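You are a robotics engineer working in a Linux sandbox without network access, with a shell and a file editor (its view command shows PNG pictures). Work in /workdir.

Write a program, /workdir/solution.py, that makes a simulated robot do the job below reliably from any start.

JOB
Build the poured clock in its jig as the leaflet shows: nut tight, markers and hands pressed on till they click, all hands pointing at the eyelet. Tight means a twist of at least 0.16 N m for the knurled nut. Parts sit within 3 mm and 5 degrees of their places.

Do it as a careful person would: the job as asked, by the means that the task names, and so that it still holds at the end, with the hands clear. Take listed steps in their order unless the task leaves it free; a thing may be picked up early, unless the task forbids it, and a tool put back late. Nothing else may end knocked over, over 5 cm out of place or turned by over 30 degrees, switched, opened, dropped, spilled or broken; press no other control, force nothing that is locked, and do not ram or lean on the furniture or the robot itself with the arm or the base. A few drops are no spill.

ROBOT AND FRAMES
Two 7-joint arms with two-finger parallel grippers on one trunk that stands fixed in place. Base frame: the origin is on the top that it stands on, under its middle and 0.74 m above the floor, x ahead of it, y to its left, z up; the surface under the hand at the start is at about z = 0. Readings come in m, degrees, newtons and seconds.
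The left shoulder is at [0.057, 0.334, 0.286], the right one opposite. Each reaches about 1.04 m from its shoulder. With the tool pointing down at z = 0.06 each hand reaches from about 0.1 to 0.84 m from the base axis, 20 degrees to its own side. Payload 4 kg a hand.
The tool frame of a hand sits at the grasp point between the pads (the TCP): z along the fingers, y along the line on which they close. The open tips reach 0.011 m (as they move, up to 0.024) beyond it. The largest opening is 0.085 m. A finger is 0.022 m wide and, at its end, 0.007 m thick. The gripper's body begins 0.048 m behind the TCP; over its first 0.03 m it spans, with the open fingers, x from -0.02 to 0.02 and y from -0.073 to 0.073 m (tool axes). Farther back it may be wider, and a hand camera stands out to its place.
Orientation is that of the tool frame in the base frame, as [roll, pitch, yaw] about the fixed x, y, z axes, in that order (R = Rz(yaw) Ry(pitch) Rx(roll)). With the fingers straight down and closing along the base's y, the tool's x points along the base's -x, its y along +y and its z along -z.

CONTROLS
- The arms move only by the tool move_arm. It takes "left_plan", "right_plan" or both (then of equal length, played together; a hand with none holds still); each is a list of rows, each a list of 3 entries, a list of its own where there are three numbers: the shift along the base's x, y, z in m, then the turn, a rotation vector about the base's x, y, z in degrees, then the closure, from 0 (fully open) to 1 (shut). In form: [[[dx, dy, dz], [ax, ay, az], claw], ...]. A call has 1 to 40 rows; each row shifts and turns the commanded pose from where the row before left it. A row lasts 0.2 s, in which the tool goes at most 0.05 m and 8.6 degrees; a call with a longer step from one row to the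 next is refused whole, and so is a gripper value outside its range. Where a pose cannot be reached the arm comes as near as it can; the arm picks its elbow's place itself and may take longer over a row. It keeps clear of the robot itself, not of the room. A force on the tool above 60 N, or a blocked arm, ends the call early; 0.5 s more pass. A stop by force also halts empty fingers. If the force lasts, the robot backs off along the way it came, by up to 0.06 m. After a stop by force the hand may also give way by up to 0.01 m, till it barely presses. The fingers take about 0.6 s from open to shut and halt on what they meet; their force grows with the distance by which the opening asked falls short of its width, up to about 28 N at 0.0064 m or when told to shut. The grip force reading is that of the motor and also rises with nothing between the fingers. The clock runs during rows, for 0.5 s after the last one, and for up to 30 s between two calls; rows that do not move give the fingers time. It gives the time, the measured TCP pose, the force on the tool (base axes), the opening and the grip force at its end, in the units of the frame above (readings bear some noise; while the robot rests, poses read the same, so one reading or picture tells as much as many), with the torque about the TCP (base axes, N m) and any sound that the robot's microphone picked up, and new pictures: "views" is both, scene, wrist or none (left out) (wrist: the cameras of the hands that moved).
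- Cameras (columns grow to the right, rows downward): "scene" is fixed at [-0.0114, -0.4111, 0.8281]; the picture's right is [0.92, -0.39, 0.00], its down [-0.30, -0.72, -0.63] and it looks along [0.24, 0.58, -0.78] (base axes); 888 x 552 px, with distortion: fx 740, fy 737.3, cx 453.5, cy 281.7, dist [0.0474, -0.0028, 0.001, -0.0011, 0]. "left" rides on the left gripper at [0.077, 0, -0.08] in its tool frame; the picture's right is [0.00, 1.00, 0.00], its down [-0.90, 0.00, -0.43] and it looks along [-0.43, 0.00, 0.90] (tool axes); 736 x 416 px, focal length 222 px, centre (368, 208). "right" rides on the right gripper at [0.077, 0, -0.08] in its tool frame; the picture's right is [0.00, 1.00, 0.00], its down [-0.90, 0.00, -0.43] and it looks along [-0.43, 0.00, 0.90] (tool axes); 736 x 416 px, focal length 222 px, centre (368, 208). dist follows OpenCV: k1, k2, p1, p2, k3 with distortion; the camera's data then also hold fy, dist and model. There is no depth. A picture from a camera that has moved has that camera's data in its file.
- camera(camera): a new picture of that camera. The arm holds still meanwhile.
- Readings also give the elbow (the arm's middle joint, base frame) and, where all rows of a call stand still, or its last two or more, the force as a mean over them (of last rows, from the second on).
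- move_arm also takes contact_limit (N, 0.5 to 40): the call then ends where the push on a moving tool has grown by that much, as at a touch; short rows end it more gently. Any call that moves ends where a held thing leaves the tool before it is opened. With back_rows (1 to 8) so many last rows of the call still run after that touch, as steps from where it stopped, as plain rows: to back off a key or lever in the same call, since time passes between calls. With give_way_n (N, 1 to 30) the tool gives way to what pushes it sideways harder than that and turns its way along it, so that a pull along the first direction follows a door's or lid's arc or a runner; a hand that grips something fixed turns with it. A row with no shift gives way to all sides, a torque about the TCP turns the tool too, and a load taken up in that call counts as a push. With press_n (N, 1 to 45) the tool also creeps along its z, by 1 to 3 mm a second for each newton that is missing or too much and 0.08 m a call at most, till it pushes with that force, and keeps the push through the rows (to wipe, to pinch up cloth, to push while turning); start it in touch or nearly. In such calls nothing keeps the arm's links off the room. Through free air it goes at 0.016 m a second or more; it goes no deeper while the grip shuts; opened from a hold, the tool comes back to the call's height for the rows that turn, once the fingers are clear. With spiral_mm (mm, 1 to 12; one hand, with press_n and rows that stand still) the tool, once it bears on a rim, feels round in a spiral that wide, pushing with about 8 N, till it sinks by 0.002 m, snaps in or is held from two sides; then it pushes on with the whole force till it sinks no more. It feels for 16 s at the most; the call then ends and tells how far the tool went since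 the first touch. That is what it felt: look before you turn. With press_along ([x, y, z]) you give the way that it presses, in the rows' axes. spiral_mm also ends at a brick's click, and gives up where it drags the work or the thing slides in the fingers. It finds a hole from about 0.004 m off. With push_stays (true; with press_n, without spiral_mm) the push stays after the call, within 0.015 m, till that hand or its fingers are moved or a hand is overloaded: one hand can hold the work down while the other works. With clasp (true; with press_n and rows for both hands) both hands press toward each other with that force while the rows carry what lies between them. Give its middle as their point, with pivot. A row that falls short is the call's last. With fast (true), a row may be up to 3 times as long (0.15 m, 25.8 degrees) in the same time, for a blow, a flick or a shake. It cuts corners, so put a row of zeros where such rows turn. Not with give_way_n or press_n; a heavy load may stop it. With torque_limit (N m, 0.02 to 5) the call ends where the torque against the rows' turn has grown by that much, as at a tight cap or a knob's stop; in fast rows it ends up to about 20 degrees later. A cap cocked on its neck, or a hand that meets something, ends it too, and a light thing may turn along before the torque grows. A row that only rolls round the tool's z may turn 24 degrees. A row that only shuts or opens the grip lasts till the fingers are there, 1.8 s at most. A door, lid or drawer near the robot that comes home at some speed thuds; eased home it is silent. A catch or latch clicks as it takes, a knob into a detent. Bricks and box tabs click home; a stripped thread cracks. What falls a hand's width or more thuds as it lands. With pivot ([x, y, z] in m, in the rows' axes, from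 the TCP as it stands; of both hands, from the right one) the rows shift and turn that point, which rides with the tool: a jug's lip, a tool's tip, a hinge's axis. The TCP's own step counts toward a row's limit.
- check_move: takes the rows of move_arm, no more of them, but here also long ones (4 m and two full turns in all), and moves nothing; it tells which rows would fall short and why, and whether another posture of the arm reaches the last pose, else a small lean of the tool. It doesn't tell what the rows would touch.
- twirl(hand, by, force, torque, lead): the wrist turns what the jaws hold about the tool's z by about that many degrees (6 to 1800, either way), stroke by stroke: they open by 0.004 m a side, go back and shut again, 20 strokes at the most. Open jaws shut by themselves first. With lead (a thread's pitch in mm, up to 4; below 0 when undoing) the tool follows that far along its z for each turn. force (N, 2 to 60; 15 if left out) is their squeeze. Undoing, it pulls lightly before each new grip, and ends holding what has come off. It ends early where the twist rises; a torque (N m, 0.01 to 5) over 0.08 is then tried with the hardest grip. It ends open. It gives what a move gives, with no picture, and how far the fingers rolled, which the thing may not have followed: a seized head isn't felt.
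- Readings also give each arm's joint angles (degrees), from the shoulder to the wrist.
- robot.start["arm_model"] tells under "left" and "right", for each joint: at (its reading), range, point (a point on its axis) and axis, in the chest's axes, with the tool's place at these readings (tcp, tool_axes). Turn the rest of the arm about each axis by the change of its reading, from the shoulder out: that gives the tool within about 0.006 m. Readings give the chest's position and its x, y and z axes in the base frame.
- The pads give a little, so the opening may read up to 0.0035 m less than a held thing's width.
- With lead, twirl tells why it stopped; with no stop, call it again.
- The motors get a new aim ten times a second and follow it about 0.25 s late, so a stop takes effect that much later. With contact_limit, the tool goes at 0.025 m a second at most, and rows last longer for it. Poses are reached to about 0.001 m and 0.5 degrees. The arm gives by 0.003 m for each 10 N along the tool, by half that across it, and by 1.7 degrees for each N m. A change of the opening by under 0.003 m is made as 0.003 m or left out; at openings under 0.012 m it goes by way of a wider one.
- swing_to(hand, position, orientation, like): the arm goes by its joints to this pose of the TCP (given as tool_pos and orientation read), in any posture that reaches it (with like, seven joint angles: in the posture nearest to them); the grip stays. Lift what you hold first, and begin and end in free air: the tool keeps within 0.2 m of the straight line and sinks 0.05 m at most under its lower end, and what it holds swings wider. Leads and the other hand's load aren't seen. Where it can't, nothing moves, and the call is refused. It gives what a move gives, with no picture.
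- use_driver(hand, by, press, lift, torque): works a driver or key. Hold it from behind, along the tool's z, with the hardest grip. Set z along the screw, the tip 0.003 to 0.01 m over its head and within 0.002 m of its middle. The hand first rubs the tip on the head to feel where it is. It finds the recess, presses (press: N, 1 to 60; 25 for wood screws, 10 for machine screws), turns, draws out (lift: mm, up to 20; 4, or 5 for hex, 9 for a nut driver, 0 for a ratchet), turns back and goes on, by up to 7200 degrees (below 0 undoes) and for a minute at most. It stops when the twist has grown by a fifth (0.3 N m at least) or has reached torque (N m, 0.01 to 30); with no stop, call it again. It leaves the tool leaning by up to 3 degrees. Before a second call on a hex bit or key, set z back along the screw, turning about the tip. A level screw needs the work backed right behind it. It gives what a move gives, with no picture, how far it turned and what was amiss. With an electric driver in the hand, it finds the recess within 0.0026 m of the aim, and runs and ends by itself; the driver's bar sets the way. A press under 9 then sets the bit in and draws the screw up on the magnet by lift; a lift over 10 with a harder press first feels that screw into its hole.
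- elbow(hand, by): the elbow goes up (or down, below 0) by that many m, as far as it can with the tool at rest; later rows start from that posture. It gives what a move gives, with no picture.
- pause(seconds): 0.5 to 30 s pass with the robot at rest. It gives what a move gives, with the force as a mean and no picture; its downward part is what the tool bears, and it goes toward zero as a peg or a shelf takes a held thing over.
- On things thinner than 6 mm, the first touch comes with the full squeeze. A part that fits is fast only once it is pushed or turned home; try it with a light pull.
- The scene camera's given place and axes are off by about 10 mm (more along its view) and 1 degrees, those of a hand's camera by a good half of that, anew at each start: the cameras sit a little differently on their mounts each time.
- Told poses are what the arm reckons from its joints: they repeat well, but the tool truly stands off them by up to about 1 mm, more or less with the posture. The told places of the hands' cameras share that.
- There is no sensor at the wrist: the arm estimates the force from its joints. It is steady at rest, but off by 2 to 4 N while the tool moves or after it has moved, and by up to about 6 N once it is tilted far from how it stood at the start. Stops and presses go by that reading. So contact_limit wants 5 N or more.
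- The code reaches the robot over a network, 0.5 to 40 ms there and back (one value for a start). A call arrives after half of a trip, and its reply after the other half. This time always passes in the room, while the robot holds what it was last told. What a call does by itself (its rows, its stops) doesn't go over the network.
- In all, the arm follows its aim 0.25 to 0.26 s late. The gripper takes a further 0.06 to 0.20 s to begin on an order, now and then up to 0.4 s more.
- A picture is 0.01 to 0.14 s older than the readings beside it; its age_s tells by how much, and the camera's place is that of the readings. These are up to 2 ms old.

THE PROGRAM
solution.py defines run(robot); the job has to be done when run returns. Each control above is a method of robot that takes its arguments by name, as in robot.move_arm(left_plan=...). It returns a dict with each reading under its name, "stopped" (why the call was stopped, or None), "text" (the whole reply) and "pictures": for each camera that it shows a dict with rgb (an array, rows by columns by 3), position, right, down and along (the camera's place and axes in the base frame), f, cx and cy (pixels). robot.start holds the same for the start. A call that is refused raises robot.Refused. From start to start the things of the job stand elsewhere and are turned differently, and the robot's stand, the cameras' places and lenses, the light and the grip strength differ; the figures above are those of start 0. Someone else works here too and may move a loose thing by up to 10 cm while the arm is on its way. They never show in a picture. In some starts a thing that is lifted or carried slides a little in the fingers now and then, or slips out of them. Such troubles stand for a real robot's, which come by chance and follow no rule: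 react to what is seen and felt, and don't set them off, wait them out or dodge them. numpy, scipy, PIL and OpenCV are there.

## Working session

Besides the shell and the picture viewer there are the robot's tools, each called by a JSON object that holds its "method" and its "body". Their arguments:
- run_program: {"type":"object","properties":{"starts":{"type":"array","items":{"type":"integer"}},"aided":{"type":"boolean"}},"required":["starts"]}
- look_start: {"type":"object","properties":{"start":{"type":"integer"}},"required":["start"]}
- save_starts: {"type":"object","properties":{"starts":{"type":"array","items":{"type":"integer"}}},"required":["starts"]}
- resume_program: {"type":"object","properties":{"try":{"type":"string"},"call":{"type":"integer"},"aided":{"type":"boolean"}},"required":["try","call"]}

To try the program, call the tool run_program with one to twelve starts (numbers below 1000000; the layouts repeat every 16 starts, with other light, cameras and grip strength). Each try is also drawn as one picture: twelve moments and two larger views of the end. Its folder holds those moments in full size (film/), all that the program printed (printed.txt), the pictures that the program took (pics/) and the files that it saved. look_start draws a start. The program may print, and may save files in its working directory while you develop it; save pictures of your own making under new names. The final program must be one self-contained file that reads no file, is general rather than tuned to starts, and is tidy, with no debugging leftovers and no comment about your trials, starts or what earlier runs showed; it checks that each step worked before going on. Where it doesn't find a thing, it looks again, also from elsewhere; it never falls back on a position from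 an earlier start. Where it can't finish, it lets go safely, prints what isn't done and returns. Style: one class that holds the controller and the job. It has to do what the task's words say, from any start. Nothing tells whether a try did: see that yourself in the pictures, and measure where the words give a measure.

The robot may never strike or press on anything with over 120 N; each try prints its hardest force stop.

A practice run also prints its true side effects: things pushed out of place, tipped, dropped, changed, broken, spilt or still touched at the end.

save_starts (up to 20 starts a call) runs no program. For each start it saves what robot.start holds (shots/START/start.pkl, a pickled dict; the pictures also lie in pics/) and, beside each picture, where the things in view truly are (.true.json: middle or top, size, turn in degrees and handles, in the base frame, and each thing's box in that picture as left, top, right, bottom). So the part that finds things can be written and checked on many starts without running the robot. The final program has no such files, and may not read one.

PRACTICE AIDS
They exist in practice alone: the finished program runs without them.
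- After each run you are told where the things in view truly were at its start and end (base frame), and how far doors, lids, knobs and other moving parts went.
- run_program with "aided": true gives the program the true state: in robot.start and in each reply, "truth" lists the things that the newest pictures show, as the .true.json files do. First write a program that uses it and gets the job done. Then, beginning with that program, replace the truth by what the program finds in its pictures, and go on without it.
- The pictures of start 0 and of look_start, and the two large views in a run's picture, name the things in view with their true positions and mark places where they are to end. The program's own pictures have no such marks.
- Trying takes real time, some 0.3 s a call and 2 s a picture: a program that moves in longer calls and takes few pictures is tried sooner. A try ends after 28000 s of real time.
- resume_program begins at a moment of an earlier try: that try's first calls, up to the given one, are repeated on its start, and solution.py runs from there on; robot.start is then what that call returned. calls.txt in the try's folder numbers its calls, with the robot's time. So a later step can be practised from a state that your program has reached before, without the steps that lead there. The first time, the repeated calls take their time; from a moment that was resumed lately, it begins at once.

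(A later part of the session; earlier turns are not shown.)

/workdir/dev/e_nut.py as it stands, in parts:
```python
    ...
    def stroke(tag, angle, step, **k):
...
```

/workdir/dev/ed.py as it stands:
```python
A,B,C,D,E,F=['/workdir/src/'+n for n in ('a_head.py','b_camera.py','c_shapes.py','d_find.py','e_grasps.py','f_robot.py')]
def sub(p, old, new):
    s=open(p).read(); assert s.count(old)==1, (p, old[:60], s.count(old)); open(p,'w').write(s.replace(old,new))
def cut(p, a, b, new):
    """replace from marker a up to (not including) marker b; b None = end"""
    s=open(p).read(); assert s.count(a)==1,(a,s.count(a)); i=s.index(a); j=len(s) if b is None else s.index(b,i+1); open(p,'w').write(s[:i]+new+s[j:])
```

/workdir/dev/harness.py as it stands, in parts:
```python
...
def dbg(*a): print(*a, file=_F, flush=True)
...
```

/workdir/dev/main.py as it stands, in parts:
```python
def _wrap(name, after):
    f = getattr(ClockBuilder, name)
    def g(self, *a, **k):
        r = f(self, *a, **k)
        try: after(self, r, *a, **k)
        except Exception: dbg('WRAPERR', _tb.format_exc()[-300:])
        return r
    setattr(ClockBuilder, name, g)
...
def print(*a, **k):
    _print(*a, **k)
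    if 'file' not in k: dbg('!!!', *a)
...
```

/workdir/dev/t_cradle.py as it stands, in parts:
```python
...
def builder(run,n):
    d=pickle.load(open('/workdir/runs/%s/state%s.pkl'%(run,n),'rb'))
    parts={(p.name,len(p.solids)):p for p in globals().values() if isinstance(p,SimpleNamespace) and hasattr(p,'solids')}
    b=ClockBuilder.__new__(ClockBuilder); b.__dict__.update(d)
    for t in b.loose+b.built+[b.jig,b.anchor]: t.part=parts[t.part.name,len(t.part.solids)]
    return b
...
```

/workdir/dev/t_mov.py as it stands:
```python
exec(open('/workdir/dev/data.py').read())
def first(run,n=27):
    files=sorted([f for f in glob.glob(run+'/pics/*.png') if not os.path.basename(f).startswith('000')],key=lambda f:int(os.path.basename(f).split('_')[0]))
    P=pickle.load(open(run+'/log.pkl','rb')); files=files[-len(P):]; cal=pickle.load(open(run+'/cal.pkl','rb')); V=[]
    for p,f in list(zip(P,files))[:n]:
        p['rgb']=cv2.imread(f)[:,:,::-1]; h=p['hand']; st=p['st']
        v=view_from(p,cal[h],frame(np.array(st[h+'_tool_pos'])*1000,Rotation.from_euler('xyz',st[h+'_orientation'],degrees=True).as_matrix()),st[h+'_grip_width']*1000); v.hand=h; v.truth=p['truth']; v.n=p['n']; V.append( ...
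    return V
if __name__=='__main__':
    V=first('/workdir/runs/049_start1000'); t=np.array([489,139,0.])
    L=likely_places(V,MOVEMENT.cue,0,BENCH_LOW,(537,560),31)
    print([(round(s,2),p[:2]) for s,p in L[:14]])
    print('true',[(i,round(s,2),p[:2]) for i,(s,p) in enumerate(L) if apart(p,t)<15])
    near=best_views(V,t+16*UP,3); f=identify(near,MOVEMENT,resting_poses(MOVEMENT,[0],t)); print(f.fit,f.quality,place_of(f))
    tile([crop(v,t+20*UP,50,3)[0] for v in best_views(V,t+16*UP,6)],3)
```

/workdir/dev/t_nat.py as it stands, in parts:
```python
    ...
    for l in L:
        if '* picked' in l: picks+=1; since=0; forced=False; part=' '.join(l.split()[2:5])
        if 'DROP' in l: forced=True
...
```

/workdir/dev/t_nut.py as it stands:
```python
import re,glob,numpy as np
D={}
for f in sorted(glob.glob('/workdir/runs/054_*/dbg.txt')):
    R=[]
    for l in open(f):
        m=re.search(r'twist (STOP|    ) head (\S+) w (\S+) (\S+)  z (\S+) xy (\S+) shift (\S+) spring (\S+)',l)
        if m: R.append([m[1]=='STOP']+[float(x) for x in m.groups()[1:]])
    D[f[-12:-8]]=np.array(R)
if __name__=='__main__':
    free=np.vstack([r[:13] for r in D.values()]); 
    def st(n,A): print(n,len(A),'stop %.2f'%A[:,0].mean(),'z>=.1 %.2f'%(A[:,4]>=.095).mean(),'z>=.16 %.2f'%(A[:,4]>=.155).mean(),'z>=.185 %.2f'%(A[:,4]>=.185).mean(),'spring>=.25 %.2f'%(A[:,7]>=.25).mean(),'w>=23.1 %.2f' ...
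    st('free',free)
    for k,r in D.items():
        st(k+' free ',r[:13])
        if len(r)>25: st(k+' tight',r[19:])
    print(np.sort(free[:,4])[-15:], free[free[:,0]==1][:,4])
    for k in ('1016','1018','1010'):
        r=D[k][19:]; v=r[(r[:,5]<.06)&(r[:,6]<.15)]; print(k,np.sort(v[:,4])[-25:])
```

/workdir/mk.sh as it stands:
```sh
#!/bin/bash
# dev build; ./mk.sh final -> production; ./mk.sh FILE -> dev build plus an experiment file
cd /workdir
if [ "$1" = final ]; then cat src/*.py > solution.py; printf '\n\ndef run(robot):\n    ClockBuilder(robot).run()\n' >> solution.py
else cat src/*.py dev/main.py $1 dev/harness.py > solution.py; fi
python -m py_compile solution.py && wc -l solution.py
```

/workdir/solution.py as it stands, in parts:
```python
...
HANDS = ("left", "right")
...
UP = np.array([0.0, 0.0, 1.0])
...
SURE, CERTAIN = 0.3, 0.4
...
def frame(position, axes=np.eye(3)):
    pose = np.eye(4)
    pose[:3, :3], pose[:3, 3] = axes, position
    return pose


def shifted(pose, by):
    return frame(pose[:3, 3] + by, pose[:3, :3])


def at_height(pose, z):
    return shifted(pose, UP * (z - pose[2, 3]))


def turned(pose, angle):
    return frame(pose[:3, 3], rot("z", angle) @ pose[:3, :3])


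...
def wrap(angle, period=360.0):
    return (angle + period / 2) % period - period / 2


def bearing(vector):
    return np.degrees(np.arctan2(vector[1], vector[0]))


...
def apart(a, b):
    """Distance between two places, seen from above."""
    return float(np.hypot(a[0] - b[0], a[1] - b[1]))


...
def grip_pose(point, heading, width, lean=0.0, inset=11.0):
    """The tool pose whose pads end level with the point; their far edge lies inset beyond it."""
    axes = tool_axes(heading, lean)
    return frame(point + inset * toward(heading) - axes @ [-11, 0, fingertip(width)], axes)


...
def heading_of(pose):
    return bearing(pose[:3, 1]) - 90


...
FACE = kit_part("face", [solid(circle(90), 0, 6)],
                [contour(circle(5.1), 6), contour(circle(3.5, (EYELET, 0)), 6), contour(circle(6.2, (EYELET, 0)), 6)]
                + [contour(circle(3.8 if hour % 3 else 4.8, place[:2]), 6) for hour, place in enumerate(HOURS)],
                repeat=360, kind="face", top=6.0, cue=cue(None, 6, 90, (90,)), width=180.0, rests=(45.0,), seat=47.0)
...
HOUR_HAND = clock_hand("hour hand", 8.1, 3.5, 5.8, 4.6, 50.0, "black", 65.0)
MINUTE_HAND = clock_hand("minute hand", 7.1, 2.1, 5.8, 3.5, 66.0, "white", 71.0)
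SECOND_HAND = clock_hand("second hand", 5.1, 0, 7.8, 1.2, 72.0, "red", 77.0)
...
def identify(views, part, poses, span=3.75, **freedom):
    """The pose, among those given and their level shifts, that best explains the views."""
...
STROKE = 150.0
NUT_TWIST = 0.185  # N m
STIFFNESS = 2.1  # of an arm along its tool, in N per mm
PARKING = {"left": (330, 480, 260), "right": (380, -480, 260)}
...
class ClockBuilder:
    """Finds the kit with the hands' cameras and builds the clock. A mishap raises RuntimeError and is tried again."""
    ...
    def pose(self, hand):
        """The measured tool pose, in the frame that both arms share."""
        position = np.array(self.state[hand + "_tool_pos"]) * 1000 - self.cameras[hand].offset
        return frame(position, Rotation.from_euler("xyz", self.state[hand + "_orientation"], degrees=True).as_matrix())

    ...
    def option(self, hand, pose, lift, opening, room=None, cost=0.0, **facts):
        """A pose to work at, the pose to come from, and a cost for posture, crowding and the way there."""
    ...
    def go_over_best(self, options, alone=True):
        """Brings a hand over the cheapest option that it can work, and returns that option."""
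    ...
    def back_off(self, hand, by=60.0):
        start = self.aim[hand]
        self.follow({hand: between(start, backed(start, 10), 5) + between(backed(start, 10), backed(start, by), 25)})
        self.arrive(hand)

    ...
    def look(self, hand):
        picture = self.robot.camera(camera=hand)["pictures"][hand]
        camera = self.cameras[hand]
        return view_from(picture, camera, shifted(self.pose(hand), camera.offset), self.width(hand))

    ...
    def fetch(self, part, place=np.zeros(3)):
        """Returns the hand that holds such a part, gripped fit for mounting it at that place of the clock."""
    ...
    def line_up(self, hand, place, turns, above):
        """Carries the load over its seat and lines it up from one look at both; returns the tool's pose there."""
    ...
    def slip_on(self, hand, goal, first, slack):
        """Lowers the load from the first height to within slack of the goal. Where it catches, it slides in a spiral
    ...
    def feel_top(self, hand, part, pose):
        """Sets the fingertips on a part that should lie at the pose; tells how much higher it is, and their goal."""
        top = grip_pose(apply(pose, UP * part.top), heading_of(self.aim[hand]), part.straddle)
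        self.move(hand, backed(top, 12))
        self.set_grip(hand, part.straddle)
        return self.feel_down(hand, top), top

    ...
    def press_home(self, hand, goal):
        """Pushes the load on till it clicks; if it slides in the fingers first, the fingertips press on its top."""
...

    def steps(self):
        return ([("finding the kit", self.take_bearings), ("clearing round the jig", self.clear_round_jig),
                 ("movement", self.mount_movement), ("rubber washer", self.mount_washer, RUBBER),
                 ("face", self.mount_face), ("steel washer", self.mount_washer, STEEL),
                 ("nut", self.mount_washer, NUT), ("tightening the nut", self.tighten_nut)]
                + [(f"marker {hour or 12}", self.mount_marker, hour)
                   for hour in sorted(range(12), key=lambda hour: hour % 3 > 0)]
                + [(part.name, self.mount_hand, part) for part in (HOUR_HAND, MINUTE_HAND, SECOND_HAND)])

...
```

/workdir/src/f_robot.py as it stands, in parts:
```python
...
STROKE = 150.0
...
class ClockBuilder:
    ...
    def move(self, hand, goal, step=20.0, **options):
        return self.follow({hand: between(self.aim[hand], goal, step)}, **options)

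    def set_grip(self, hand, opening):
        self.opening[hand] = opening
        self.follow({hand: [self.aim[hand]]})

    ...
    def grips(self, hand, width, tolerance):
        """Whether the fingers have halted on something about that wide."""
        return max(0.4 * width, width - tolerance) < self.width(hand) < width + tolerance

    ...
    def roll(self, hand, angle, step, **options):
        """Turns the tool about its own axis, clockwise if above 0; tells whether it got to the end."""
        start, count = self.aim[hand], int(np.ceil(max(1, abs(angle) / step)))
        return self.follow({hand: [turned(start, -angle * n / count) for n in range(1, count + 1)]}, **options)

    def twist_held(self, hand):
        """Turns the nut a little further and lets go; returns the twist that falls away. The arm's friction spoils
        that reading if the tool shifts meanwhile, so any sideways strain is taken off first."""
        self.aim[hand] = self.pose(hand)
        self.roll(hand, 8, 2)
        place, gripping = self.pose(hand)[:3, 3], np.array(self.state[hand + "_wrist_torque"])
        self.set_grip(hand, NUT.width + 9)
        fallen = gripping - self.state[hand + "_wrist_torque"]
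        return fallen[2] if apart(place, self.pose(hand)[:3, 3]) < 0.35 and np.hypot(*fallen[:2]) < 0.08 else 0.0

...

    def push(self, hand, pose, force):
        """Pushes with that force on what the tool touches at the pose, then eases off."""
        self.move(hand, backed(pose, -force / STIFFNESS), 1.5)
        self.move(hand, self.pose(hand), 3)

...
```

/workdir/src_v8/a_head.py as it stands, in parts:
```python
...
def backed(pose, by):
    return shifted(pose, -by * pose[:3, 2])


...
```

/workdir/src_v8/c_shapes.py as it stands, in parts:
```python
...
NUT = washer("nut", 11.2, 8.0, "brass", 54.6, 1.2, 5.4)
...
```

```bash
cd /workdir && cp solution.py dev/e_nut.py; ./mk.sh final; cat runs/055_start1016/printed.txt
```

```text
1673 solution.py
start [25.0]
small went 14 head 106  w22.8 z0.09 xy0.28 sh0.1 []
small went 14 head 92  w22.8 z0.13 xy0.26 sh0.1 []
small went 14 head 78  w22.4 z0.12 xy0.40 sh0.0 [-13.0]
small went 14 head 64  w22.4 z0.01 xy0.32 sh0.1 [-26.0, -85.0]
small went 14 head 50  w22.4 z0.07 xy0.28 sh0.2 [-39.0, -85.0]
small went 9 head 41  w22.8 z0.12 xy0.26 sh0.3 [-48.0]
small went 9 head 32  w22.8 z0.09 xy0.17 sh0.3 []
small went 9 head 113  w22.8 z0.11 xy0.19 sh0.2 []
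small went 9 head 104  w23.2 z0.19 xy0.11 sh0.2 []
small went 9 head 95  w23.2 z0.15 xy0.19 sh0.1 []
small went 9 head 86  w23.2 z0.07 xy0.30 sh0.2 [-75.0]
small went 9 head 77  w22.8 z0.08 xy0.24 sh0.2 [-75.0]
small went 9 head 68  w22.8 z0.18 xy0.23 sh0.2 [-79.0, -85.0]
small went 9 head 59  w23.2 z0.15 xy0.25 sh0.1 [-82.0, -85.0]
small went 9 head 50  w23.2 z0.10 xy0.19 sh0.2 [-82.0, -85.0]
small went 9 head 40  w22.8 z0.01 xy0.10 sh0.0 [-82.0]
small went 9 head 32  w22.8 z0.15 xy0.23 sh0.2 []
small went 9 head 113  w23.2 z0.17 xy0.28 sh0.2 []
small went 9 head 104  w23.2 z0.09 xy0.24 sh0.2 []
small went 9 head 95  w22.8 z0.21 xy0.28 sh0.1 []
small went 9 head 86  w23.2 z0.15 xy0.14 sh0.3 [-83.0]
std+lim went 150 head -65  w23.2 z0.23 xy0.33 sh0.0 [-84.0]
std+lim went 22 head 93 STOP w22.8 z-0.03 xy0.02 sh0.1 []
std+lim went 150 head -27  w22.8 z0.13 xy0.12 sh2.0 [-85.0]
std went 150 head -27  w22.8 z0.15 xy0.13 sh2.0 [-85.0]
std went 150 head -27  w22.8 z0.22 xy0.18 sh1.9 [-85.0]
std went 150 head -27  w22.8 z0.13 xy0.13 sh1.1 [-86.0]
quick went 150 head -27  w23.2 z-0.02 xy0.04 sh1.3 [-97.0]
quick went 150 head -27  w23.2 z0.12 xy0.08 sh1.5 [-98.0]
quick went 150 head -27  w23.2 z0.02 xy0.18 sh1.9 [-98.0]
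fast went 150 head -27  w23.2 z0.05 xy0.22 sh2.1 [-98.0]
fast went 150 head -27  w23.2 z0.04 xy0.20 sh1.6 [-98.0]
```

```bash
cd /workdir; python - <<'EOF'
import sys; sys.path.insert(0,'dev')
from ed import *
cut(F,"    def twist_held(self, hand):","    def push(self, hand, pose, force):",'''    def stroke(self, hand, grip, step, **options):
        """Grips the nut, turns it, lets go and turns back. Tells whether it was firm: the turn was stopped by the
        torque, and twist fell away as the fingers opened."""
        self.set_grip(hand, 0)
        if not self.grips(hand, NUT.width, 2.5):
            raise RuntimeError("the fingers missed the nut")
        self.squeeze = self.state[hand + "_gripper_force"]
        if self.turned_by < 360:
            self.move(hand, backed(self.aim[hand], -1))
        stopped = not self.roll(hand, STROKE, step, **options)
''')
EOF
git diff --stat 2>/dev/null | tail -1; python - <<'EOF'
import sys; sys.path.insert(0,'/workdir/dev')
from t_nut import D
import numpy as np
def end(R):
    f=0
    for i,r in enumerate(R):
        f=f+1 if r[0] and r[4]>=.095 else max(0,f-.5)
        if f>=3: return i+1
for k,r in D.items(): print(k,len(r),end(r),[int(bool(x[0] and x[4]>=.095)) for x in r[:30]])
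rng=np.random.default_rng(0)
for p in (.03,.08,.12):
    print(p,np.mean([end([[rng.random()<p,0,0,0,1] for _ in range(15)]) is not None for _ in range(20000)]))
T=D['1016'][19:]; print(np.percentile([end(T[rng.integers(len(T),size=200)]) for _ in range(2000)],[50,90,99]))
EOF
```

```text
1010 34 23 [0, 0, 0, 0, 0, 0, 0, 0, 0, 0, 1, 0, 0, 0, 0, 0, 0, 0, 0, 0, 1, 1, 1, 1, 0, 1, 1, 1, 1, 1]
1011 16 16 [0, 0, 0, 0, 0, 0, 0, 0, 0, 0, 0, 0, 0, 1, 1, 1]
1013 18 18 [0, 0, 0, 0, 0, 0, 0, 0, 0, 0, 0, 0, 0, 0, 0, 1, 1, 1]
1014 15 None [0, 0, 0, 0, 0, 0, 0, 0, 0, 0, 0, 0, 0, 1, 1]
1015 19 19 [0, 0, 0, 0, 0, 0, 1, 0, 0, 0, 0, 0, 0, 0, 0, 0, 1, 1, 1]
1016 141 23 [0, 0, 0, 0, 0, 0, 0, 0, 0, 0, 0, 0, 0, 0, 0, 0, 0, 1, 0, 1, 0, 1, 1, 0, 1, 0, 1, 1, 0, 1]
1018 75 19 [0, 0, 0, 0, 0, 0, 0, 1, 0, 0, 0, 0, 0, 0, 0, 0, 1, 1, 1, 0, 1, 0, 1, 1, 1, 0, 1, 1, 1, 1]
1019 22 16 [0, 0, 0, 0, 0, 0, 0, 0, 0, 0, 0, 0, 0, 1, 1, 1, 1, 1, 1, 0, 1, 1]
0.03 0.0004
0.08 0.00725
0.12 0.0266
[ 6. 13. 21.]
```

```bash
cd /workdir && python - <<'EOF'
import sys; sys.path.insert(0,'dev')
from ed import *
cut(F,"    def stroke(self, hand, grip, step, **options):","    def push(self, hand, pose, force):",'''    def stroke(self, hand, grip, step, sink=False, **options):
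        """Grips the nut, turns it, lets go and turns back. Returns the squeeze, and whether the nut was firm."""
        self.set_grip(hand, 0)
        squeeze = self.state[hand + "_gripper_force"]
        if not self.grips(hand, NUT.width, 2.5):
            raise RuntimeError("the fingers missed the nut")
        if sink:
            self.move(hand, backed(self.aim[hand], -1))
        stopped = not self.roll(hand, STROKE, step, **options)
        if stopped:
            self.roll(hand, 8, 2)
        went = (heading_of(grip) - heading_of(self.aim[hand]) + 30) % 360 - 30
        # The arm's friction can stop a turn too, but then no twist falls away as the fingers open.
        twist = self.state[hand + "_wrist_torque"][2]
        self.set_grip(hand, NUT.width + 9)
        twist -= self.state[hand + "_wrist_torque"][2]
        self.move(hand, frame(grip[:3, 3], self.aim[hand][:3, :3]))
        self.roll(hand, -30 * round(went / 30), 24)
        return squeeze, stopped and twist > FIRM_TWIST

    def tighten_nut(self):
        """Screws the nut down till it is firm in three strokes close together; then feels its height."""
        seat = self.clock[:3, 3] + NUT.seat * UP
        headings = {hand: bearing(self.arms[hand].shoulder - seat) + STROKE / 2 for hand in HANDS}
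        choice = self.go_over_best([self.option(hand, grip_pose(seat + 2 * UP, heading, NUT.width), 45, NUT.width + 9)
                                    for hand, heading in headings.items()])
        hand, grip = choice.hand, choice.pose
        self.move(hand, grip, 6, contact_limit=8)
        firmness = 0.0
        for number in range(45):
            squeeze, firm = self.stroke(hand, grip, 12, sink=number < 3, torque_limit=NUT_TWIST)
            firmness = firmness + 1 if firm else max(0.0, firmness - 0.5)
            if firmness >= 3:
                break
        else:
            raise RuntimeError("the nut does not get tight")
        if squeeze < WEAK_SQUEEZE:  # such fingers slip early, but they carry more twist in a quick stroke
            for _ in range(2):
                self.stroke(hand, grip, 22)
        high, _ = self.feel_top(hand, NUT, frame(seat))
        self.back_off(hand)
        if high > 1.6:
            raise RuntimeError("the nut binds before it is down")
        self.built[-1].pose = frame(seat)

''')
sub(F,"NUT_TWIST = 0.185  # N m\n","NUT_TWIST, FIRM_TWIST = 0.245, 0.095  # N m: that ends a stroke, and that a firm nut still holds at rest\nWEAK_SQUEEZE = 30.0  # N\n")
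EOF
./mk.sh final; awk 'length>120' solution.py | wc -l; python -m pyflakes solution.py 2>&1 | head; grep -n "def turned" -A3 solution.py; grep -h "picked nut\|picked rubber\|picked steel" runs/054*/dbg.txt | tr '\n' ';' | sed 's/  \* picked//g'; cat dev/t_smoke.py | head -60
```

```text
1682 solution.py
0
python3.13: No module named pyflakes
47:def turned(pose, angle):
48-    return frame(pose[:3, 3], rot("z", angle) @ pose[:3, :3])
49-
50-
 rubber washer mount w26.8 force 9.2; steel washer mount w22.8 force 25.8; nut mount w22.4 force 26.0; rubber washer mount w26.7 force 13.4; steel washer mount w23.2 force 35.8; nut mount w22.4 force 35.4; rubber washer mount w26.7 force 13.8; steel washer mount w22.7 force 36.6; nut mount w22.5 force 36.8; rubber washer mount w26.8 force 16.2; steel washer mount w22.8 force 41.9; nut mount w22.8 force 41.9; rubber washer mount w26.7 force 9.9; steel washer mount w22.7 force 25.7; nut mount w22.5 force 25.7; rubber washer mount w26.8 force 7.4; steel washer mount w22.8 force 21.1; nut mount w22.4 force 20.3; rubber washer mount w26.7 force 7.7; steel washer mount w23.2 force 23.5; nut mount w22.3 force 23.4; rubber washer mount w26.6 force 13.3; steel washer mount w22.9 force 27.8; nut mount w22.6 force 27.3;__name__='x'
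exec(open('/workdir/dev/t_mov.py').read()); exec(open('/workdir/dev/t_cradle.py').read().split('\n',1)[1])
run='049_start1000'; V=first('/workdir/runs/'+run); b=builder(run,1)
for h in HANDS:
    b.calibrate(h,[v for v in V if v.hand==h])
b.built=b.built[:2]; b.take_stock(V)
print([(t.part.name,round(t.quality,2)) for t in b.loose]); print([t.part.name for t in b.built])
class Stop(Exception): pass
def over(options,**k): print('over',[(o.hand,round(o.cost,1),round(heading_of(o.pose))) for o in options[:2]]); raise Stop
b.go_over_best=over; b.mishaps=(RuntimeError,)
for f in (b.mount_face,b.mount_movement,lambda:b.mount_washer(STEEL),lambda:b.seek(STEEL,b.clock[:3,3]),lambda:b.check_shaft(NUT),b.tighten_nut,lambda:b.mount_marker(3),lambda:b.mount_hand(HOUR_HAND)):
    with suppress(Stop): f()
```

```bash
cd /workdir && python - <<'EOF'
import sys; sys.path.insert(0,'dev')
from ed import *
sub(F,'''    def steps(self):
''','''    def point_hand(self, part):
        """Looks where a mounted hand points, and turns it by its hub till that is at the eyelet."""
        hub, ahead = self.clock[:3, 3] + UP * (part.seat + part.tips), bearing(self.clock[:3, 0])
        over = self.go_over_best([self.option(hand, grip_pose(hub, ahead + turn, part.width), 60, part.width + 9)
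                                  for hand in HANDS for turn in (0, 180)])
        hand, view = over.hand, self.look(over.hand)
        seat = at_height(refine([view], FACE, self.anchor.pose).pose, part.seat)
        sightings = [identify([view], part, [turned(seat, turn)], 1.25) for turn in range(-30, 31, 4)]
        seen = max(sightings, key=lambda seen: seen.quality)
        off = wrap(bearing(seen.pose[:3, 0]) - bearing(seat[:3, 0]))
        if seen.quality > CERTAIN and abs(off) > 3.2:
            self.move(hand, turned(shifted(over.pose, (seat - self.clock)[:3, 3] * [1, 1, 0]), off), 6, contact_limit=6)
            self.set_grip(hand, 0)
            self.roll(hand, off, 2)
            self.set_grip(hand, over.opening)
            self.back_off(hand)
            raise RuntimeError(f"the {part.name} was {abs(off):.0f} degrees off the eyelet")

    def steps(self):
''')
sub(F,'''                + [(part.name, self.mount_hand, part) for part in (HOUR_HAND, MINUTE_HAND, SECOND_HAND)])''',
'''                + [(label + part.name, step, part) for part in (HOUR_HAND, MINUTE_HAND, SECOND_HAND)
                   for label, step in (("", self.mount_hand), ("pointing the ", self.point_hand))])''')
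EOF
cat > dev/x32.py <<'EOF'

# nut log + hands mounted askew; markers skipped
_steps32 = ClockBuilder.steps
def _steps(self):
    s = _steps32(self)
    return s[:1] + s[2:8] + s[-6:]
ClockBuilder.steps = _steps
_wrap('stroke', lambda s, r, h, g, step, **k: dbg('  * stroke', step, r))
_off = iter([[9, -14, 20], [-20, 7, 0], [0, 15, -8], [-6, 0, 12]][int(__import__('os').getcwd().split('start')[-1]) % 4])
def _mh(self, part):
    hand = self.fetch(part)
    off = next(_off, 0)
    dbg('  * ASKEW', part.name, off)
    goal = self.line_up(hand, np.zeros(3), [off], 95)
    self.press_home(hand, self.slip_on(hand, goal, 86 - part.seat, 3.5))
ClockBuilder.mount_hand = _mh
def _dirs(s, r, part):
    hand = min(HANDS, key=lambda h: apart(s.aim[h][:3, 3], s.clock[:3, 3]))
    view = s.look(hand)
    seat = refine([view], FACE, s.anchor.pose).pose
    for p in (HOUR_HAND, MINUTE_HAND, SECOND_HAND):
        f = max((identify([view], p, [turned(at_height(seat, p.seat), t)], 1.25) for t in range(-30, 31, 4)), key=lambda f: f.quality)
        dbg('  * DIRECTION after', part.name, ':', p.name, '%.1f q%.2f' % (wrap(bearing(f.pose[:3, 0]) - bearing(seat[:3, 0])), f.quality), [(u['yaw'], u['centre']) for u in s.robot.truth or [] if p.name == u['name']])
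_wrap('point_hand', _dirs)
EOF
./mk.sh final; awk 'length>120' solution.py | wc -l
cat > dev/t_point.py <<'EOF'
__name__='x'
exec(open('/workdir/dev/t_mov.py').read()); exec(open('/workdir/dev/t_cradle.py').read().split('\n',1)[1])
for run in ('054_start1014','054_start1010'):
    V=first('/workdir/runs/'+run,999); b=builder(run,8); v=V[-1]
    b.look=lambda h: v
    b.go_over_best=lambda o,**k: (print([(x.hand,round(x.cost,1)) for x in o]), min(o,key=lambda x:x.cost))[1]
    for n in ('move','set_grip','roll','back_off'): setattr(b,n,lambda *a,n=n,**k: print(n,[x[:3,3] if isinstance(x,np.ndarray) else x for x in a]))
    t=time.time(); b.point_hand(SECOND_HAND); print('ok',time.time()-t,[s[0] for s in b.steps()[-7:]])
    _w=wrap
    b.anchor.pose=b.anchor.pose.copy(); _r=refine
    def refine(views,part,pose,*a,**k):
        r=_r(views,part,pose,*a,**k)
        if part is FACE: r.pose=turned(r.pose,13)
        return r
    try: b.point_hand(SECOND_HAND)
    except RuntimeError as e: print(e)
    refine=_r
EOF
python dev/t_point.py
```

```text
1701 solution.py
0
[('left', np.float64(1.4)), ('left', np.float64(1.2)), ('right', np.float64(0.8)), ('right', np.float64(0.1))]
ok 0.5462374687194824 ['marker 11', 'hour hand', 'pointing the hour hand', 'minute hand', 'pointing the minute hand', 'second hand', 'pointing the second hand']
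[('left', np.float64(1.4)), ('left', np.float64(1.2)), ('right', np.float64(0.8)), ('right', np.float64(0.1))]
move ['right', array([ 313.92, -199.48,  101.78]), 6]
set_grip ['right', 0]
roll ['right', np.float64(-15.416428621435642), 2]
set_grip ['right', 19.2]
back_off ['right']
the second hand was 15 degrees off the eyelet
[('left', np.float64(0.8)), ('left', np.float64(0.0)), ('right', np.float64(1.6)), ('right', np.float64(1.2))]
ok 0.205031156539917 ['marker 11', 'hour hand', 'pointing the hour hand', 'minute hand', 'pointing the minute hand', 'second hand', 'pointing the second hand']
[('left', np.float64(0.8)), ('left', np.float64(0.0)), ('right', np.float64(1.6)), ('right', np.float64(1.2))]
move ['left', array([315.69,   0.17, 101.78]), 6]
set_grip ['left', 0]
roll ['left', np.float64(-13.512970250969062), 2]
set_grip ['left', 19.2]
back_off ['left']
the second hand was 14 degrees off the eyelet
```

```bash
cd /workdir; ./mk.sh dev/x32.py
```

```text
1836 solution.py
```

{"method": "run_program", "body": {"starts": [1016,1014,1015,1021], "aided": true}}

```text
start 1016: the program ran to its end; ended at 631 s after 424 calls; force stops 0; side effects: none; picture: runs/056_start1016/film.png
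truly, at the start (base frame, m): clock movement middle [0.489, 0.139, 0.027], turned 41.0 degrees; poured clock face middle [0.301, 0.261, 0.048], turned -119.0 degrees; rubber washer middle [0.443, -0.119, 0.018], turned -70.0 degrees; steel washer middle [0.461, -0.168, 0.017], turned -70.0 degrees; small hour marker middle [0.323, -0.203, 0.016], turned -87.0 degrees; large hour marker middle [0.156, -0.332, 0.008], turned 148.0 degrees; small hour marker middle [0.32, -0.127, 0.016], turned -87.0 degrees; small hour marker middle [0.282, -0.166, 0.016], turned -93.0 degrees; small hour marker middle [0.375, -0.265, 0.008], turned -64.0 degrees; small hour marker middle [0.17, -0.074, 0.008], turned 70.0 degrees; large hour marker middle [0.368, -0.162, 0.008], turned 146.0 degrees; small hour marker middle [0.243, -0.305, 0.007], turned 156.0 degrees; knurled nut middle [0.479, -0.217, 0.02], turned -70.0 degrees; hour hand middle [0.451, 0.054, 0.017], turned -85.0 degrees; minute hand middle [0.463, 0.009, 0.017], turned -85.0 degrees; second hand middle [0.472, -0.036, 0.018], turned -85.0 degrees
truly, at the end (base frame, m): clock movement middle [0.315, 0.0, 0.055], turned -1.0 degrees; poured clock face middle [0.315, 0.0, 0.05], turned -90.0 degrees; steel washer middle [0.315, 0.0, 0.054], turned -72.0 degrees; large hour marker middle [0.074, -0.09, 0.008], turned 80.0 degrees; small hour marker middle [0.12, -0.071, 0.008], turned -82.0 degrees; small hour marker middle [0.323, -0.203, 0.016], turned -87.0 degrees; large hour marker middle [0.156, -0.332, 0.008], turned 148.0 degrees; small hour marker middle [0.32, -0.127, 0.016], turned -87.0 degrees; small hour marker middle [0.282, -0.166, 0.016], turned -93.0 degrees; large hour marker middle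 [0.106, -0.169, 0.008], turned 142.0 degrees; small hour marker middle [0.375, -0.265, 0.008], turned -64.0 degrees; small hour marker middle [0.17, -0.074, 0.008], turned 70.0 degrees; large hour marker middle [0.368, -0.162, 0.008], turned 146.0 degrees; small hour marker middle [0.243, -0.305, 0.007], turned 156.0 degrees; knurled nut middle [0.315, 0.0, 0.058], turned -88.0 degrees; hour hand middle [0.336, 0.003, 0.068], turned -81.0 degrees
Trying again: the hour hand was 9 degrees off the eyelet.
Trying again: the hour hand was 9 degrees off the eyelet.
Trying again: the hour hand was 9 degrees off the eyelet.
Trying again: the hour hand was 9 degrees off the eyelet.
Trying again: the hour hand was 9 degrees off the eyelet.
Trying again: the hour hand was 9 degrees off the eyelet.
Trying again: the hour hand was 9 degrees off the eyelet.
Trying again: the hour hand was 9 degrees off the eyelet.
Trying again: the hour hand was 9 degrees off the eyelet.
Trying again: the hour hand was 9 degrees off the eyelet.
Trying again: the hour hand was 9 degrees off the eyelet.
Gave up: the hour hand was 9 degrees off the eyelet. Not done: pointing the hour hand, minute hand, pointing the minute hand, second hand, pointing the second hand.

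start 1014: the program ran to its end; ended at 4838 s after 3038 calls; force stops 0; side effects: none; picture: runs/056_start1014/film.png
truly, at the start (base frame, m): clock movement middle [0.486, 0.124, 0.027], turned 28.0 degrees; poured clock face middle [0.241, 0.031, 0.048], turned -54.0 degrees; rubber washer middle [0.39, -0.347, 0.018], turned -57.0 degrees; steel washer middle [0.418, -0.39, 0.017], turned -57.0 degrees; large hour marker middle [0.158, -0.258, 0.008], turned 138.0 degrees; small hour marker middle [0.195, -0.365, 0.008], turned -88.0 degrees; small hour marker middle [0.318, -0.419, 0.016], turned -90.0 degrees; large hour marker middle [0.149, -0.487, 0.008], turned 38.0 degrees; small hour marker middle [0.242, -0.293, 0.008], turned 129.0 degrees; small hour marker middle [0.132, -0.425, 0.008], turned 172.0 degrees; large hour marker middle [0.139, -0.337, 0.008], turned -48.0 degrees; small hour marker middle [0.318, -0.457, 0.016], turned -90.0 degrees; small hour marker middle [0.198, -0.277, 0.008], turned 117.0 degrees; large hour marker middle [0.318, -0.381, 0.016], turned -90.0 degrees; small hour marker middle [0.242, -0.419, 0.016], turned -90.0 degrees; small hour marker middle [0.28, -0.457, 0.016], turned -90.0 degrees
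truly, at the end (base frame, m): clock movement middle [0.316, -0.199, 0.055], turned 90.0 degrees; poured clock face middle [0.315, -0.199, 0.05], turned -90.0 degrees; steel washer middle [0.315, -0.199, 0.054], turned -30.0 degrees; large hour marker middle [0.158, -0.258, 0.008], turned 138.0 degrees; small hour marker middle [0.195, -0.365, 0.008], turned -88.0 degrees; small hour marker middle [0.318, -0.419, 0.016], turned -90.0 degrees; large hour marker middle [0.149, -0.487, 0.008], turned 38.0 degrees; small hour marker middle [0.242, -0.293, 0.008], turned 129.0 degrees; small hour marker middle [0.132, -0.425, 0.008], turned 172.0 degrees; large hour marker middle [0.139, -0.337, 0.008], turned -48.0 degrees; small hour marker middle [0.318, -0.457, 0.016], turned -90.0 degrees; small hour marker middle [0.198, -0.277, 0.008], turned 117.0 degrees; large hour marker middle [0.318, -0.381, 0.016], turned -90.0 degrees; small hour marker middle [0.242, -0.419, 0.016], turned -90.0 degrees; small hour marker middle [0.28, -0.457, 0.016], turned -90.0 degrees; knurled nut middle [0.316, -0.199, 0.058], turned -55.0 degrees
Trying again: the movement is not where it was seen.
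Trying again: the fingers missed the movement.
Trying again: no movement was found.
Trying again: the fingers missed the movement.
Trying again: no movement was found.
Trying again: the fingers missed the movement.
Trying again: the fingers missed the movement.
Trying again: no movement was found.
Trying again: no movement was found.
Trying again: the movement is not where it was seen.
Trying again: the minute hand was 14 degrees off the eyelet.
Trying again: the second hand was 9 degrees off the eyelet.
The clock is built.

start 1015: the program ran to its end; ended at 613 s after 436 calls; force stops 0; side effects: none; picture: runs/056_start1015/film.png
truly, at the start (base frame, m): clock movement middle [0.506, 0.306, 0.027], turned -66.0 degrees; poured clock face middle [0.245, 0.224, 0.048], turned -86.0 degrees; rubber washer middle [0.454, -0.163, 0.018], turned -88.0 degrees; steel washer middle [0.456, -0.215, 0.017], turned -88.0 degrees; large hour marker middle [0.211, -0.131, 0.008], turned -90.0 degrees; small hour marker middle [0.164, -0.074, 0.008], turned -75.0 degrees; small hour marker middle [0.318, -0.219, 0.016], turned -90.0 degrees; large hour marker middle [0.242, -0.257, 0.016], turned -90.0 degrees; small hour marker middle [0.379, -0.093, 0.008], turned -173.0 degrees; small hour marker middle [0.242, -0.181, 0.016], turned -90.0 degrees; large hour marker middle [0.28, -0.219, 0.016], turned -90.0 degrees; small hour marker middle [0.318, -0.257, 0.016], turned -90.0 degrees; small hour marker middle [0.306, -0.095, 0.008], turned 7.0 degrees; large hour marker middle [0.35, -0.161, 0.008], turned 87.0 degrees; small hour marker middle [0.242, -0.219, 0.016], turned -90.0 degrees; knurled nut middle [0.458, -0.267, 0.02],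 turned -88.0 degrees
truly, at the end (base frame, m): clock movement middle [0.315, 0.0, 0.055], turned -89.0 degrees; poured clock face middle [0.315, 0.0, 0.05], turned -90.0 degrees; steel washer middle [0.315, 0.0, 0.054], turned -87.0 degrees; large hour marker middle [0.211, -0.131, 0.008], turned -90.0 degrees; small hour marker middle [0.164, -0.074, 0.008], turned -75.0 degrees; small hour marker middle [0.318, -0.219, 0.016], turned -90.0 degrees; large hour marker middle [0.242, -0.257, 0.016], turned -90.0 degrees; small hour marker middle [0.379, -0.093, 0.008], turned -173.0 degrees; small hour marker middle [0.242, -0.181, 0.016], turned -90.0 degrees; large hour marker middle [0.28, -0.219, 0.016], turned -90.0 degrees; small hour marker middle [0.318, -0.257, 0.016], turned -90.0 degrees; small hour marker middle [0.306, -0.095, 0.008], turned 7.0 degrees; large hour marker middle [0.35, -0.161, 0.008], turned 87.0 degrees; small hour marker middle [0.242, -0.219, 0.016], turned -90.0 degrees; small hour marker middle [0.104, -0.174, 0.008], turned -56.0 degrees; knurled nut middle [0.315, 0.0, 0.058], turned -109.0 degrees
Trying again: the hour hand was 7 degrees off the eyelet.
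Trying again: the hour hand was 7 degrees off the eyelet.
Trying again: the hour hand was 7 degrees off the eyelet.
Trying again: the hour hand was 7 degrees off the eyelet.
Trying again: the hour hand was 7 degrees off the eyelet.
Trying again: the hour hand was 7 degrees off the eyelet.
Trying again: the hour hand was 7 degrees off the eyelet.
Trying again: the hour hand was 7 degrees off the eyelet.
Trying again: the hour hand was 7 degrees off the eyelet.
Trying again: the hour hand was 7 degrees off the eyelet.
Trying again: the hour hand was 7 degrees off the eyelet.
Gave up: the hour hand was 6 degrees off the eyelet. Not done: pointing the hour hand, minute hand, pointing the minute hand, second hand, pointing the second hand.

start 1021: the program ran to its end; ended at 578 s after 399 calls; force stops 0; side effects: none; picture: runs/056_start1021/film.png
truly, at the start (base frame, m): clock movement middle [0.453, 0.295, 0.027], turned -176.0 degrees; poured clock face middle [0.26, 0.214, 0.048], turned -67.0 degrees; rubber washer middle [0.447, -0.131, 0.018], turned -91.0 degrees; steel washer middle [0.446, -0.183, 0.017], turned -91.0 degrees; large hour marker middle [0.164, -0.114, 0.008], turned -29.0 degrees; small hour marker middle [0.188, -0.014, 0.008], turned -39.0 degrees; small hour marker middle [0.328, -0.237, 0.016], turned -89.0 degrees; large hour marker middle [0.253, -0.277, 0.016], turned -89.0 degrees; small hour marker middle [0.327, -0.161, 0.016], turned -89.0 degrees; small hour marker middle [0.135, -0.171, 0.008], turned -82.0 degrees; large hour marker middle [0.29, -0.238, 0.016], turned -89.0 degrees; small hour marker middle [0.329, -0.275, 0.016], turned -89.0 degrees; small hour marker middle [0.204, -0.126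, 0.008], turned -22.0 degrees; large hour marker middle [0.328, -0.199, 0.016], turned -89.0 degrees; small hour marker middle [0.252, -0.239, 0.016], turned -89.0 degrees; small hour marker middle [0.133, -0.256, 0.008], turned 31.0 degrees
truly, at the end (base frame, m): clock movement middle [0.315, 0.0, 0.055], turned -179.0 degrees; poured clock face middle [0.315, 0.001, 0.05], turned -90.0 degrees; steel washer middle [0.315, 0.001, 0.054], turned -91.0 degrees; large hour marker middle [0.164, -0.114, 0.008], turned -29.0 degrees; small hour marker middle [0.188, -0.014, 0.008], turned -39.0 degrees; small hour marker middle [0.328, -0.237, 0.016], turned -89.0 degrees; large hour marker middle [0.253, -0.277, 0.016], turned -89.0 degrees; small hour marker middle [0.327, -0.161, 0.016], turned -89.0 degrees; small hour marker middle [0.135, -0.171, 0.008], turned -82.0 degrees; large hour marker middle [0.29, -0.238, 0.016], turned -89.0 degrees; small hour marker middle [0.329, -0.275, 0.016], turned -89.0 degrees; small hour marker middle [0.204, -0.126, 0.008], turned -22.0 degrees; large hour marker middle [0.328, -0.199, 0.016], turned -89.0 degrees; small hour marker middle [0.252, -0.239, 0.016], turned -89.0 degrees; small hour marker middle [0.133, -0.256, 0.008], turned 31.0 degrees; knurled nut middle [0.315, 0.0, 0.058], turned -122.0 degrees
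Trying again: the hour hand was 20 degrees off the eyelet.
Trying again: the hour hand was 20 degrees off the eyelet.
Trying again: the hour hand was 20 degrees off the eyelet.
Trying again: the hour hand was 20 degrees off the eyelet.
Trying again: the hour hand was 20 degrees off the eyelet.
Trying again: the hour hand was 20 degrees off the eyelet.
Trying again: the hour hand was 20 degrees off the eyelet.
Trying again: the hour hand was 20 degrees off the eyelet.
Trying again: the hour hand was 20 degrees off the eyelet.
Trying again: the hour hand was 21 degrees off the eyelet.
Trying again: the hour hand was 20 degrees off the eyelet.
Gave up: the hour hand was 20 degrees off the eyelet. Not done: pointing the hour hand, minute hand, pointing the minute hand, second hand, pointing the second hand.
```

```bash
cd /workdir && ./mk.sh final; for d in runs/056_*; do echo "== $d"; grep -h "\* stroke" $d/dbg.txt | sed 's/  \* stroke //; s/np.//g; s/False_*/-/; s/True_*/F/; s/[(),]//g' | awk '{printf "%s%s ", ($1==22?"Q":""), $3; f=$2} END{print f}'; grep -h "top nut\|ASKEW\|DIRECTION\|!!!\|crack\|Error" $d/dbg.txt | grep -v "after hour hand : [ms]\|after minute hand : s" | cut -c1-140; done
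```

```text
1701 solution.py
== runs/056_start1014
- - - - - - - - - - - - - - F F F 42.3
!!! Trying again: the movement is not where it was seen.
!!! Trying again: the fingers missed the movement.
!!! Trying again: no movement was found.
!!! Trying again: the fingers missed the movement.
!!! Trying again: no movement was found.
!!! Trying again: the fingers missed the movement.
!!! Trying again: the fingers missed the movement.
!!! Trying again: no movement was found.
!!! Trying again: no movement was found.
!!! Trying again: the movement is not where it was seen.
  * top nut -0.3
  * ASKEW hour hand 0
  * DIRECTION after hour hand : hour hand -1.9 q0.76 []
  * ASKEW minute hand 15
!!! Trying again: the minute hand was 14 degrees off the eyelet.
  * DIRECTION after minute hand : hour hand -29.4 q0.22 []
  * DIRECTION after minute hand : minute hand 1.2 q0.77 []
  * ASKEW second hand -8
!!! Trying again: the second hand was 9 degrees off the eyelet.
  * DIRECTION after second hand : hour hand -29.6 q0.24 []
  * DIRECTION after second hand : minute hand 6.0 q0.15 []
  * DIRECTION after second hand : second hand 2.0 q0.47 []
!!! The clock is built.
== runs/056_start1015
- - - - - - - - - - - - - - - F F - F F Q- Q- 25.9
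  * top nut -0.1
  * ASKEW hour hand -6
!!! Trying again: the hour hand was 7 degrees off the eyelet.
!!! Trying again: the hour hand was 7 degrees off the eyelet.
!!! Trying again: the hour hand was 7 degrees off the eyelet.
!!! Trying again: the hour hand was 7 degrees off the eyelet.
!!! Trying again: the hour hand was 7 degrees off the eyelet.
!!! Trying again: the hour hand was 7 degrees off the eyelet.
!!! Trying again: the hour hand was 7 degrees off the eyelet.
!!! Trying again: the hour hand was 7 degrees off the eyelet.
!!! Trying again: the hour hand was 7 degrees off the eyelet.
!!! Trying again: the hour hand was 7 degrees off the eyelet.
!!! Trying again: the hour hand was 7 degrees off the eyelet.
!!! Gave up: the hour hand was 6 degrees off the eyelet. Not done: pointing the hour hand, minute hand, pointing the minute hand, second han
== runs/056_start1016
- - - - - - - - - - - - - - F F F Q- Q- 20.7
  * top nut -0.2
  * ASKEW hour hand 9
!!! Trying again: the hour hand was 9 degrees off the eyelet.
!!! Trying again: the hour hand was 9 degrees off the eyelet.
!!! Trying again: the hour hand was 9 degrees off the eyelet.
!!! Trying again: the hour hand was 9 degrees off the eyelet.
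!!! Trying again: the hour hand was 9 degrees off the eyelet.
!!! Trying again: the hour hand was 9 degrees off the eyelet.
!!! Trying again: the hour hand was 9 degrees off the eyelet.
!!! Trying again: the hour hand was 9 degrees off the eyelet.
!!! Trying again: the hour hand was 9 degrees off the eyelet.
!!! Trying again: the hour hand was 9 degrees off the eyelet.
!!! Trying again: the hour hand was 9 degrees off the eyelet.
!!! Gave up: the hour hand was 9 degrees off the eyelet. Not done: pointing the hour hand, minute hand, pointing the minute hand, second han
== runs/056_start1021
- - - - - - - - - - - - - - F F F 37.6
  * top nut -0.1
  * ASKEW hour hand -20
!!! Trying again: the hour hand was 20 degrees off the eyelet.
!!! Trying again: the hour hand was 20 degrees off the eyelet.
!!! Trying again: the hour hand was 20 degrees off the eyelet.
!!! Trying again: the hour hand was 20 degrees off the eyelet.
!!! Trying again: the hour hand was 20 degrees off the eyelet.
!!! Trying again: the hour hand was 20 degrees off the eyelet.
!!! Trying again: the hour hand was 20 degrees off the eyelet.
!!! Trying again: the hour hand was 20 degrees off the eyelet.
!!! Trying again: the hour hand was 20 degrees off the eyelet.
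!!! Trying again: the hour hand was 21 degrees off the eyelet.
!!! Trying again: the hour hand was 20 degrees off the eyelet.
!!! Gave up: the hour hand was 20 degrees off the eyelet. Not done: pointing the hour hand, minute hand, pointing the minute hand, second ha
```

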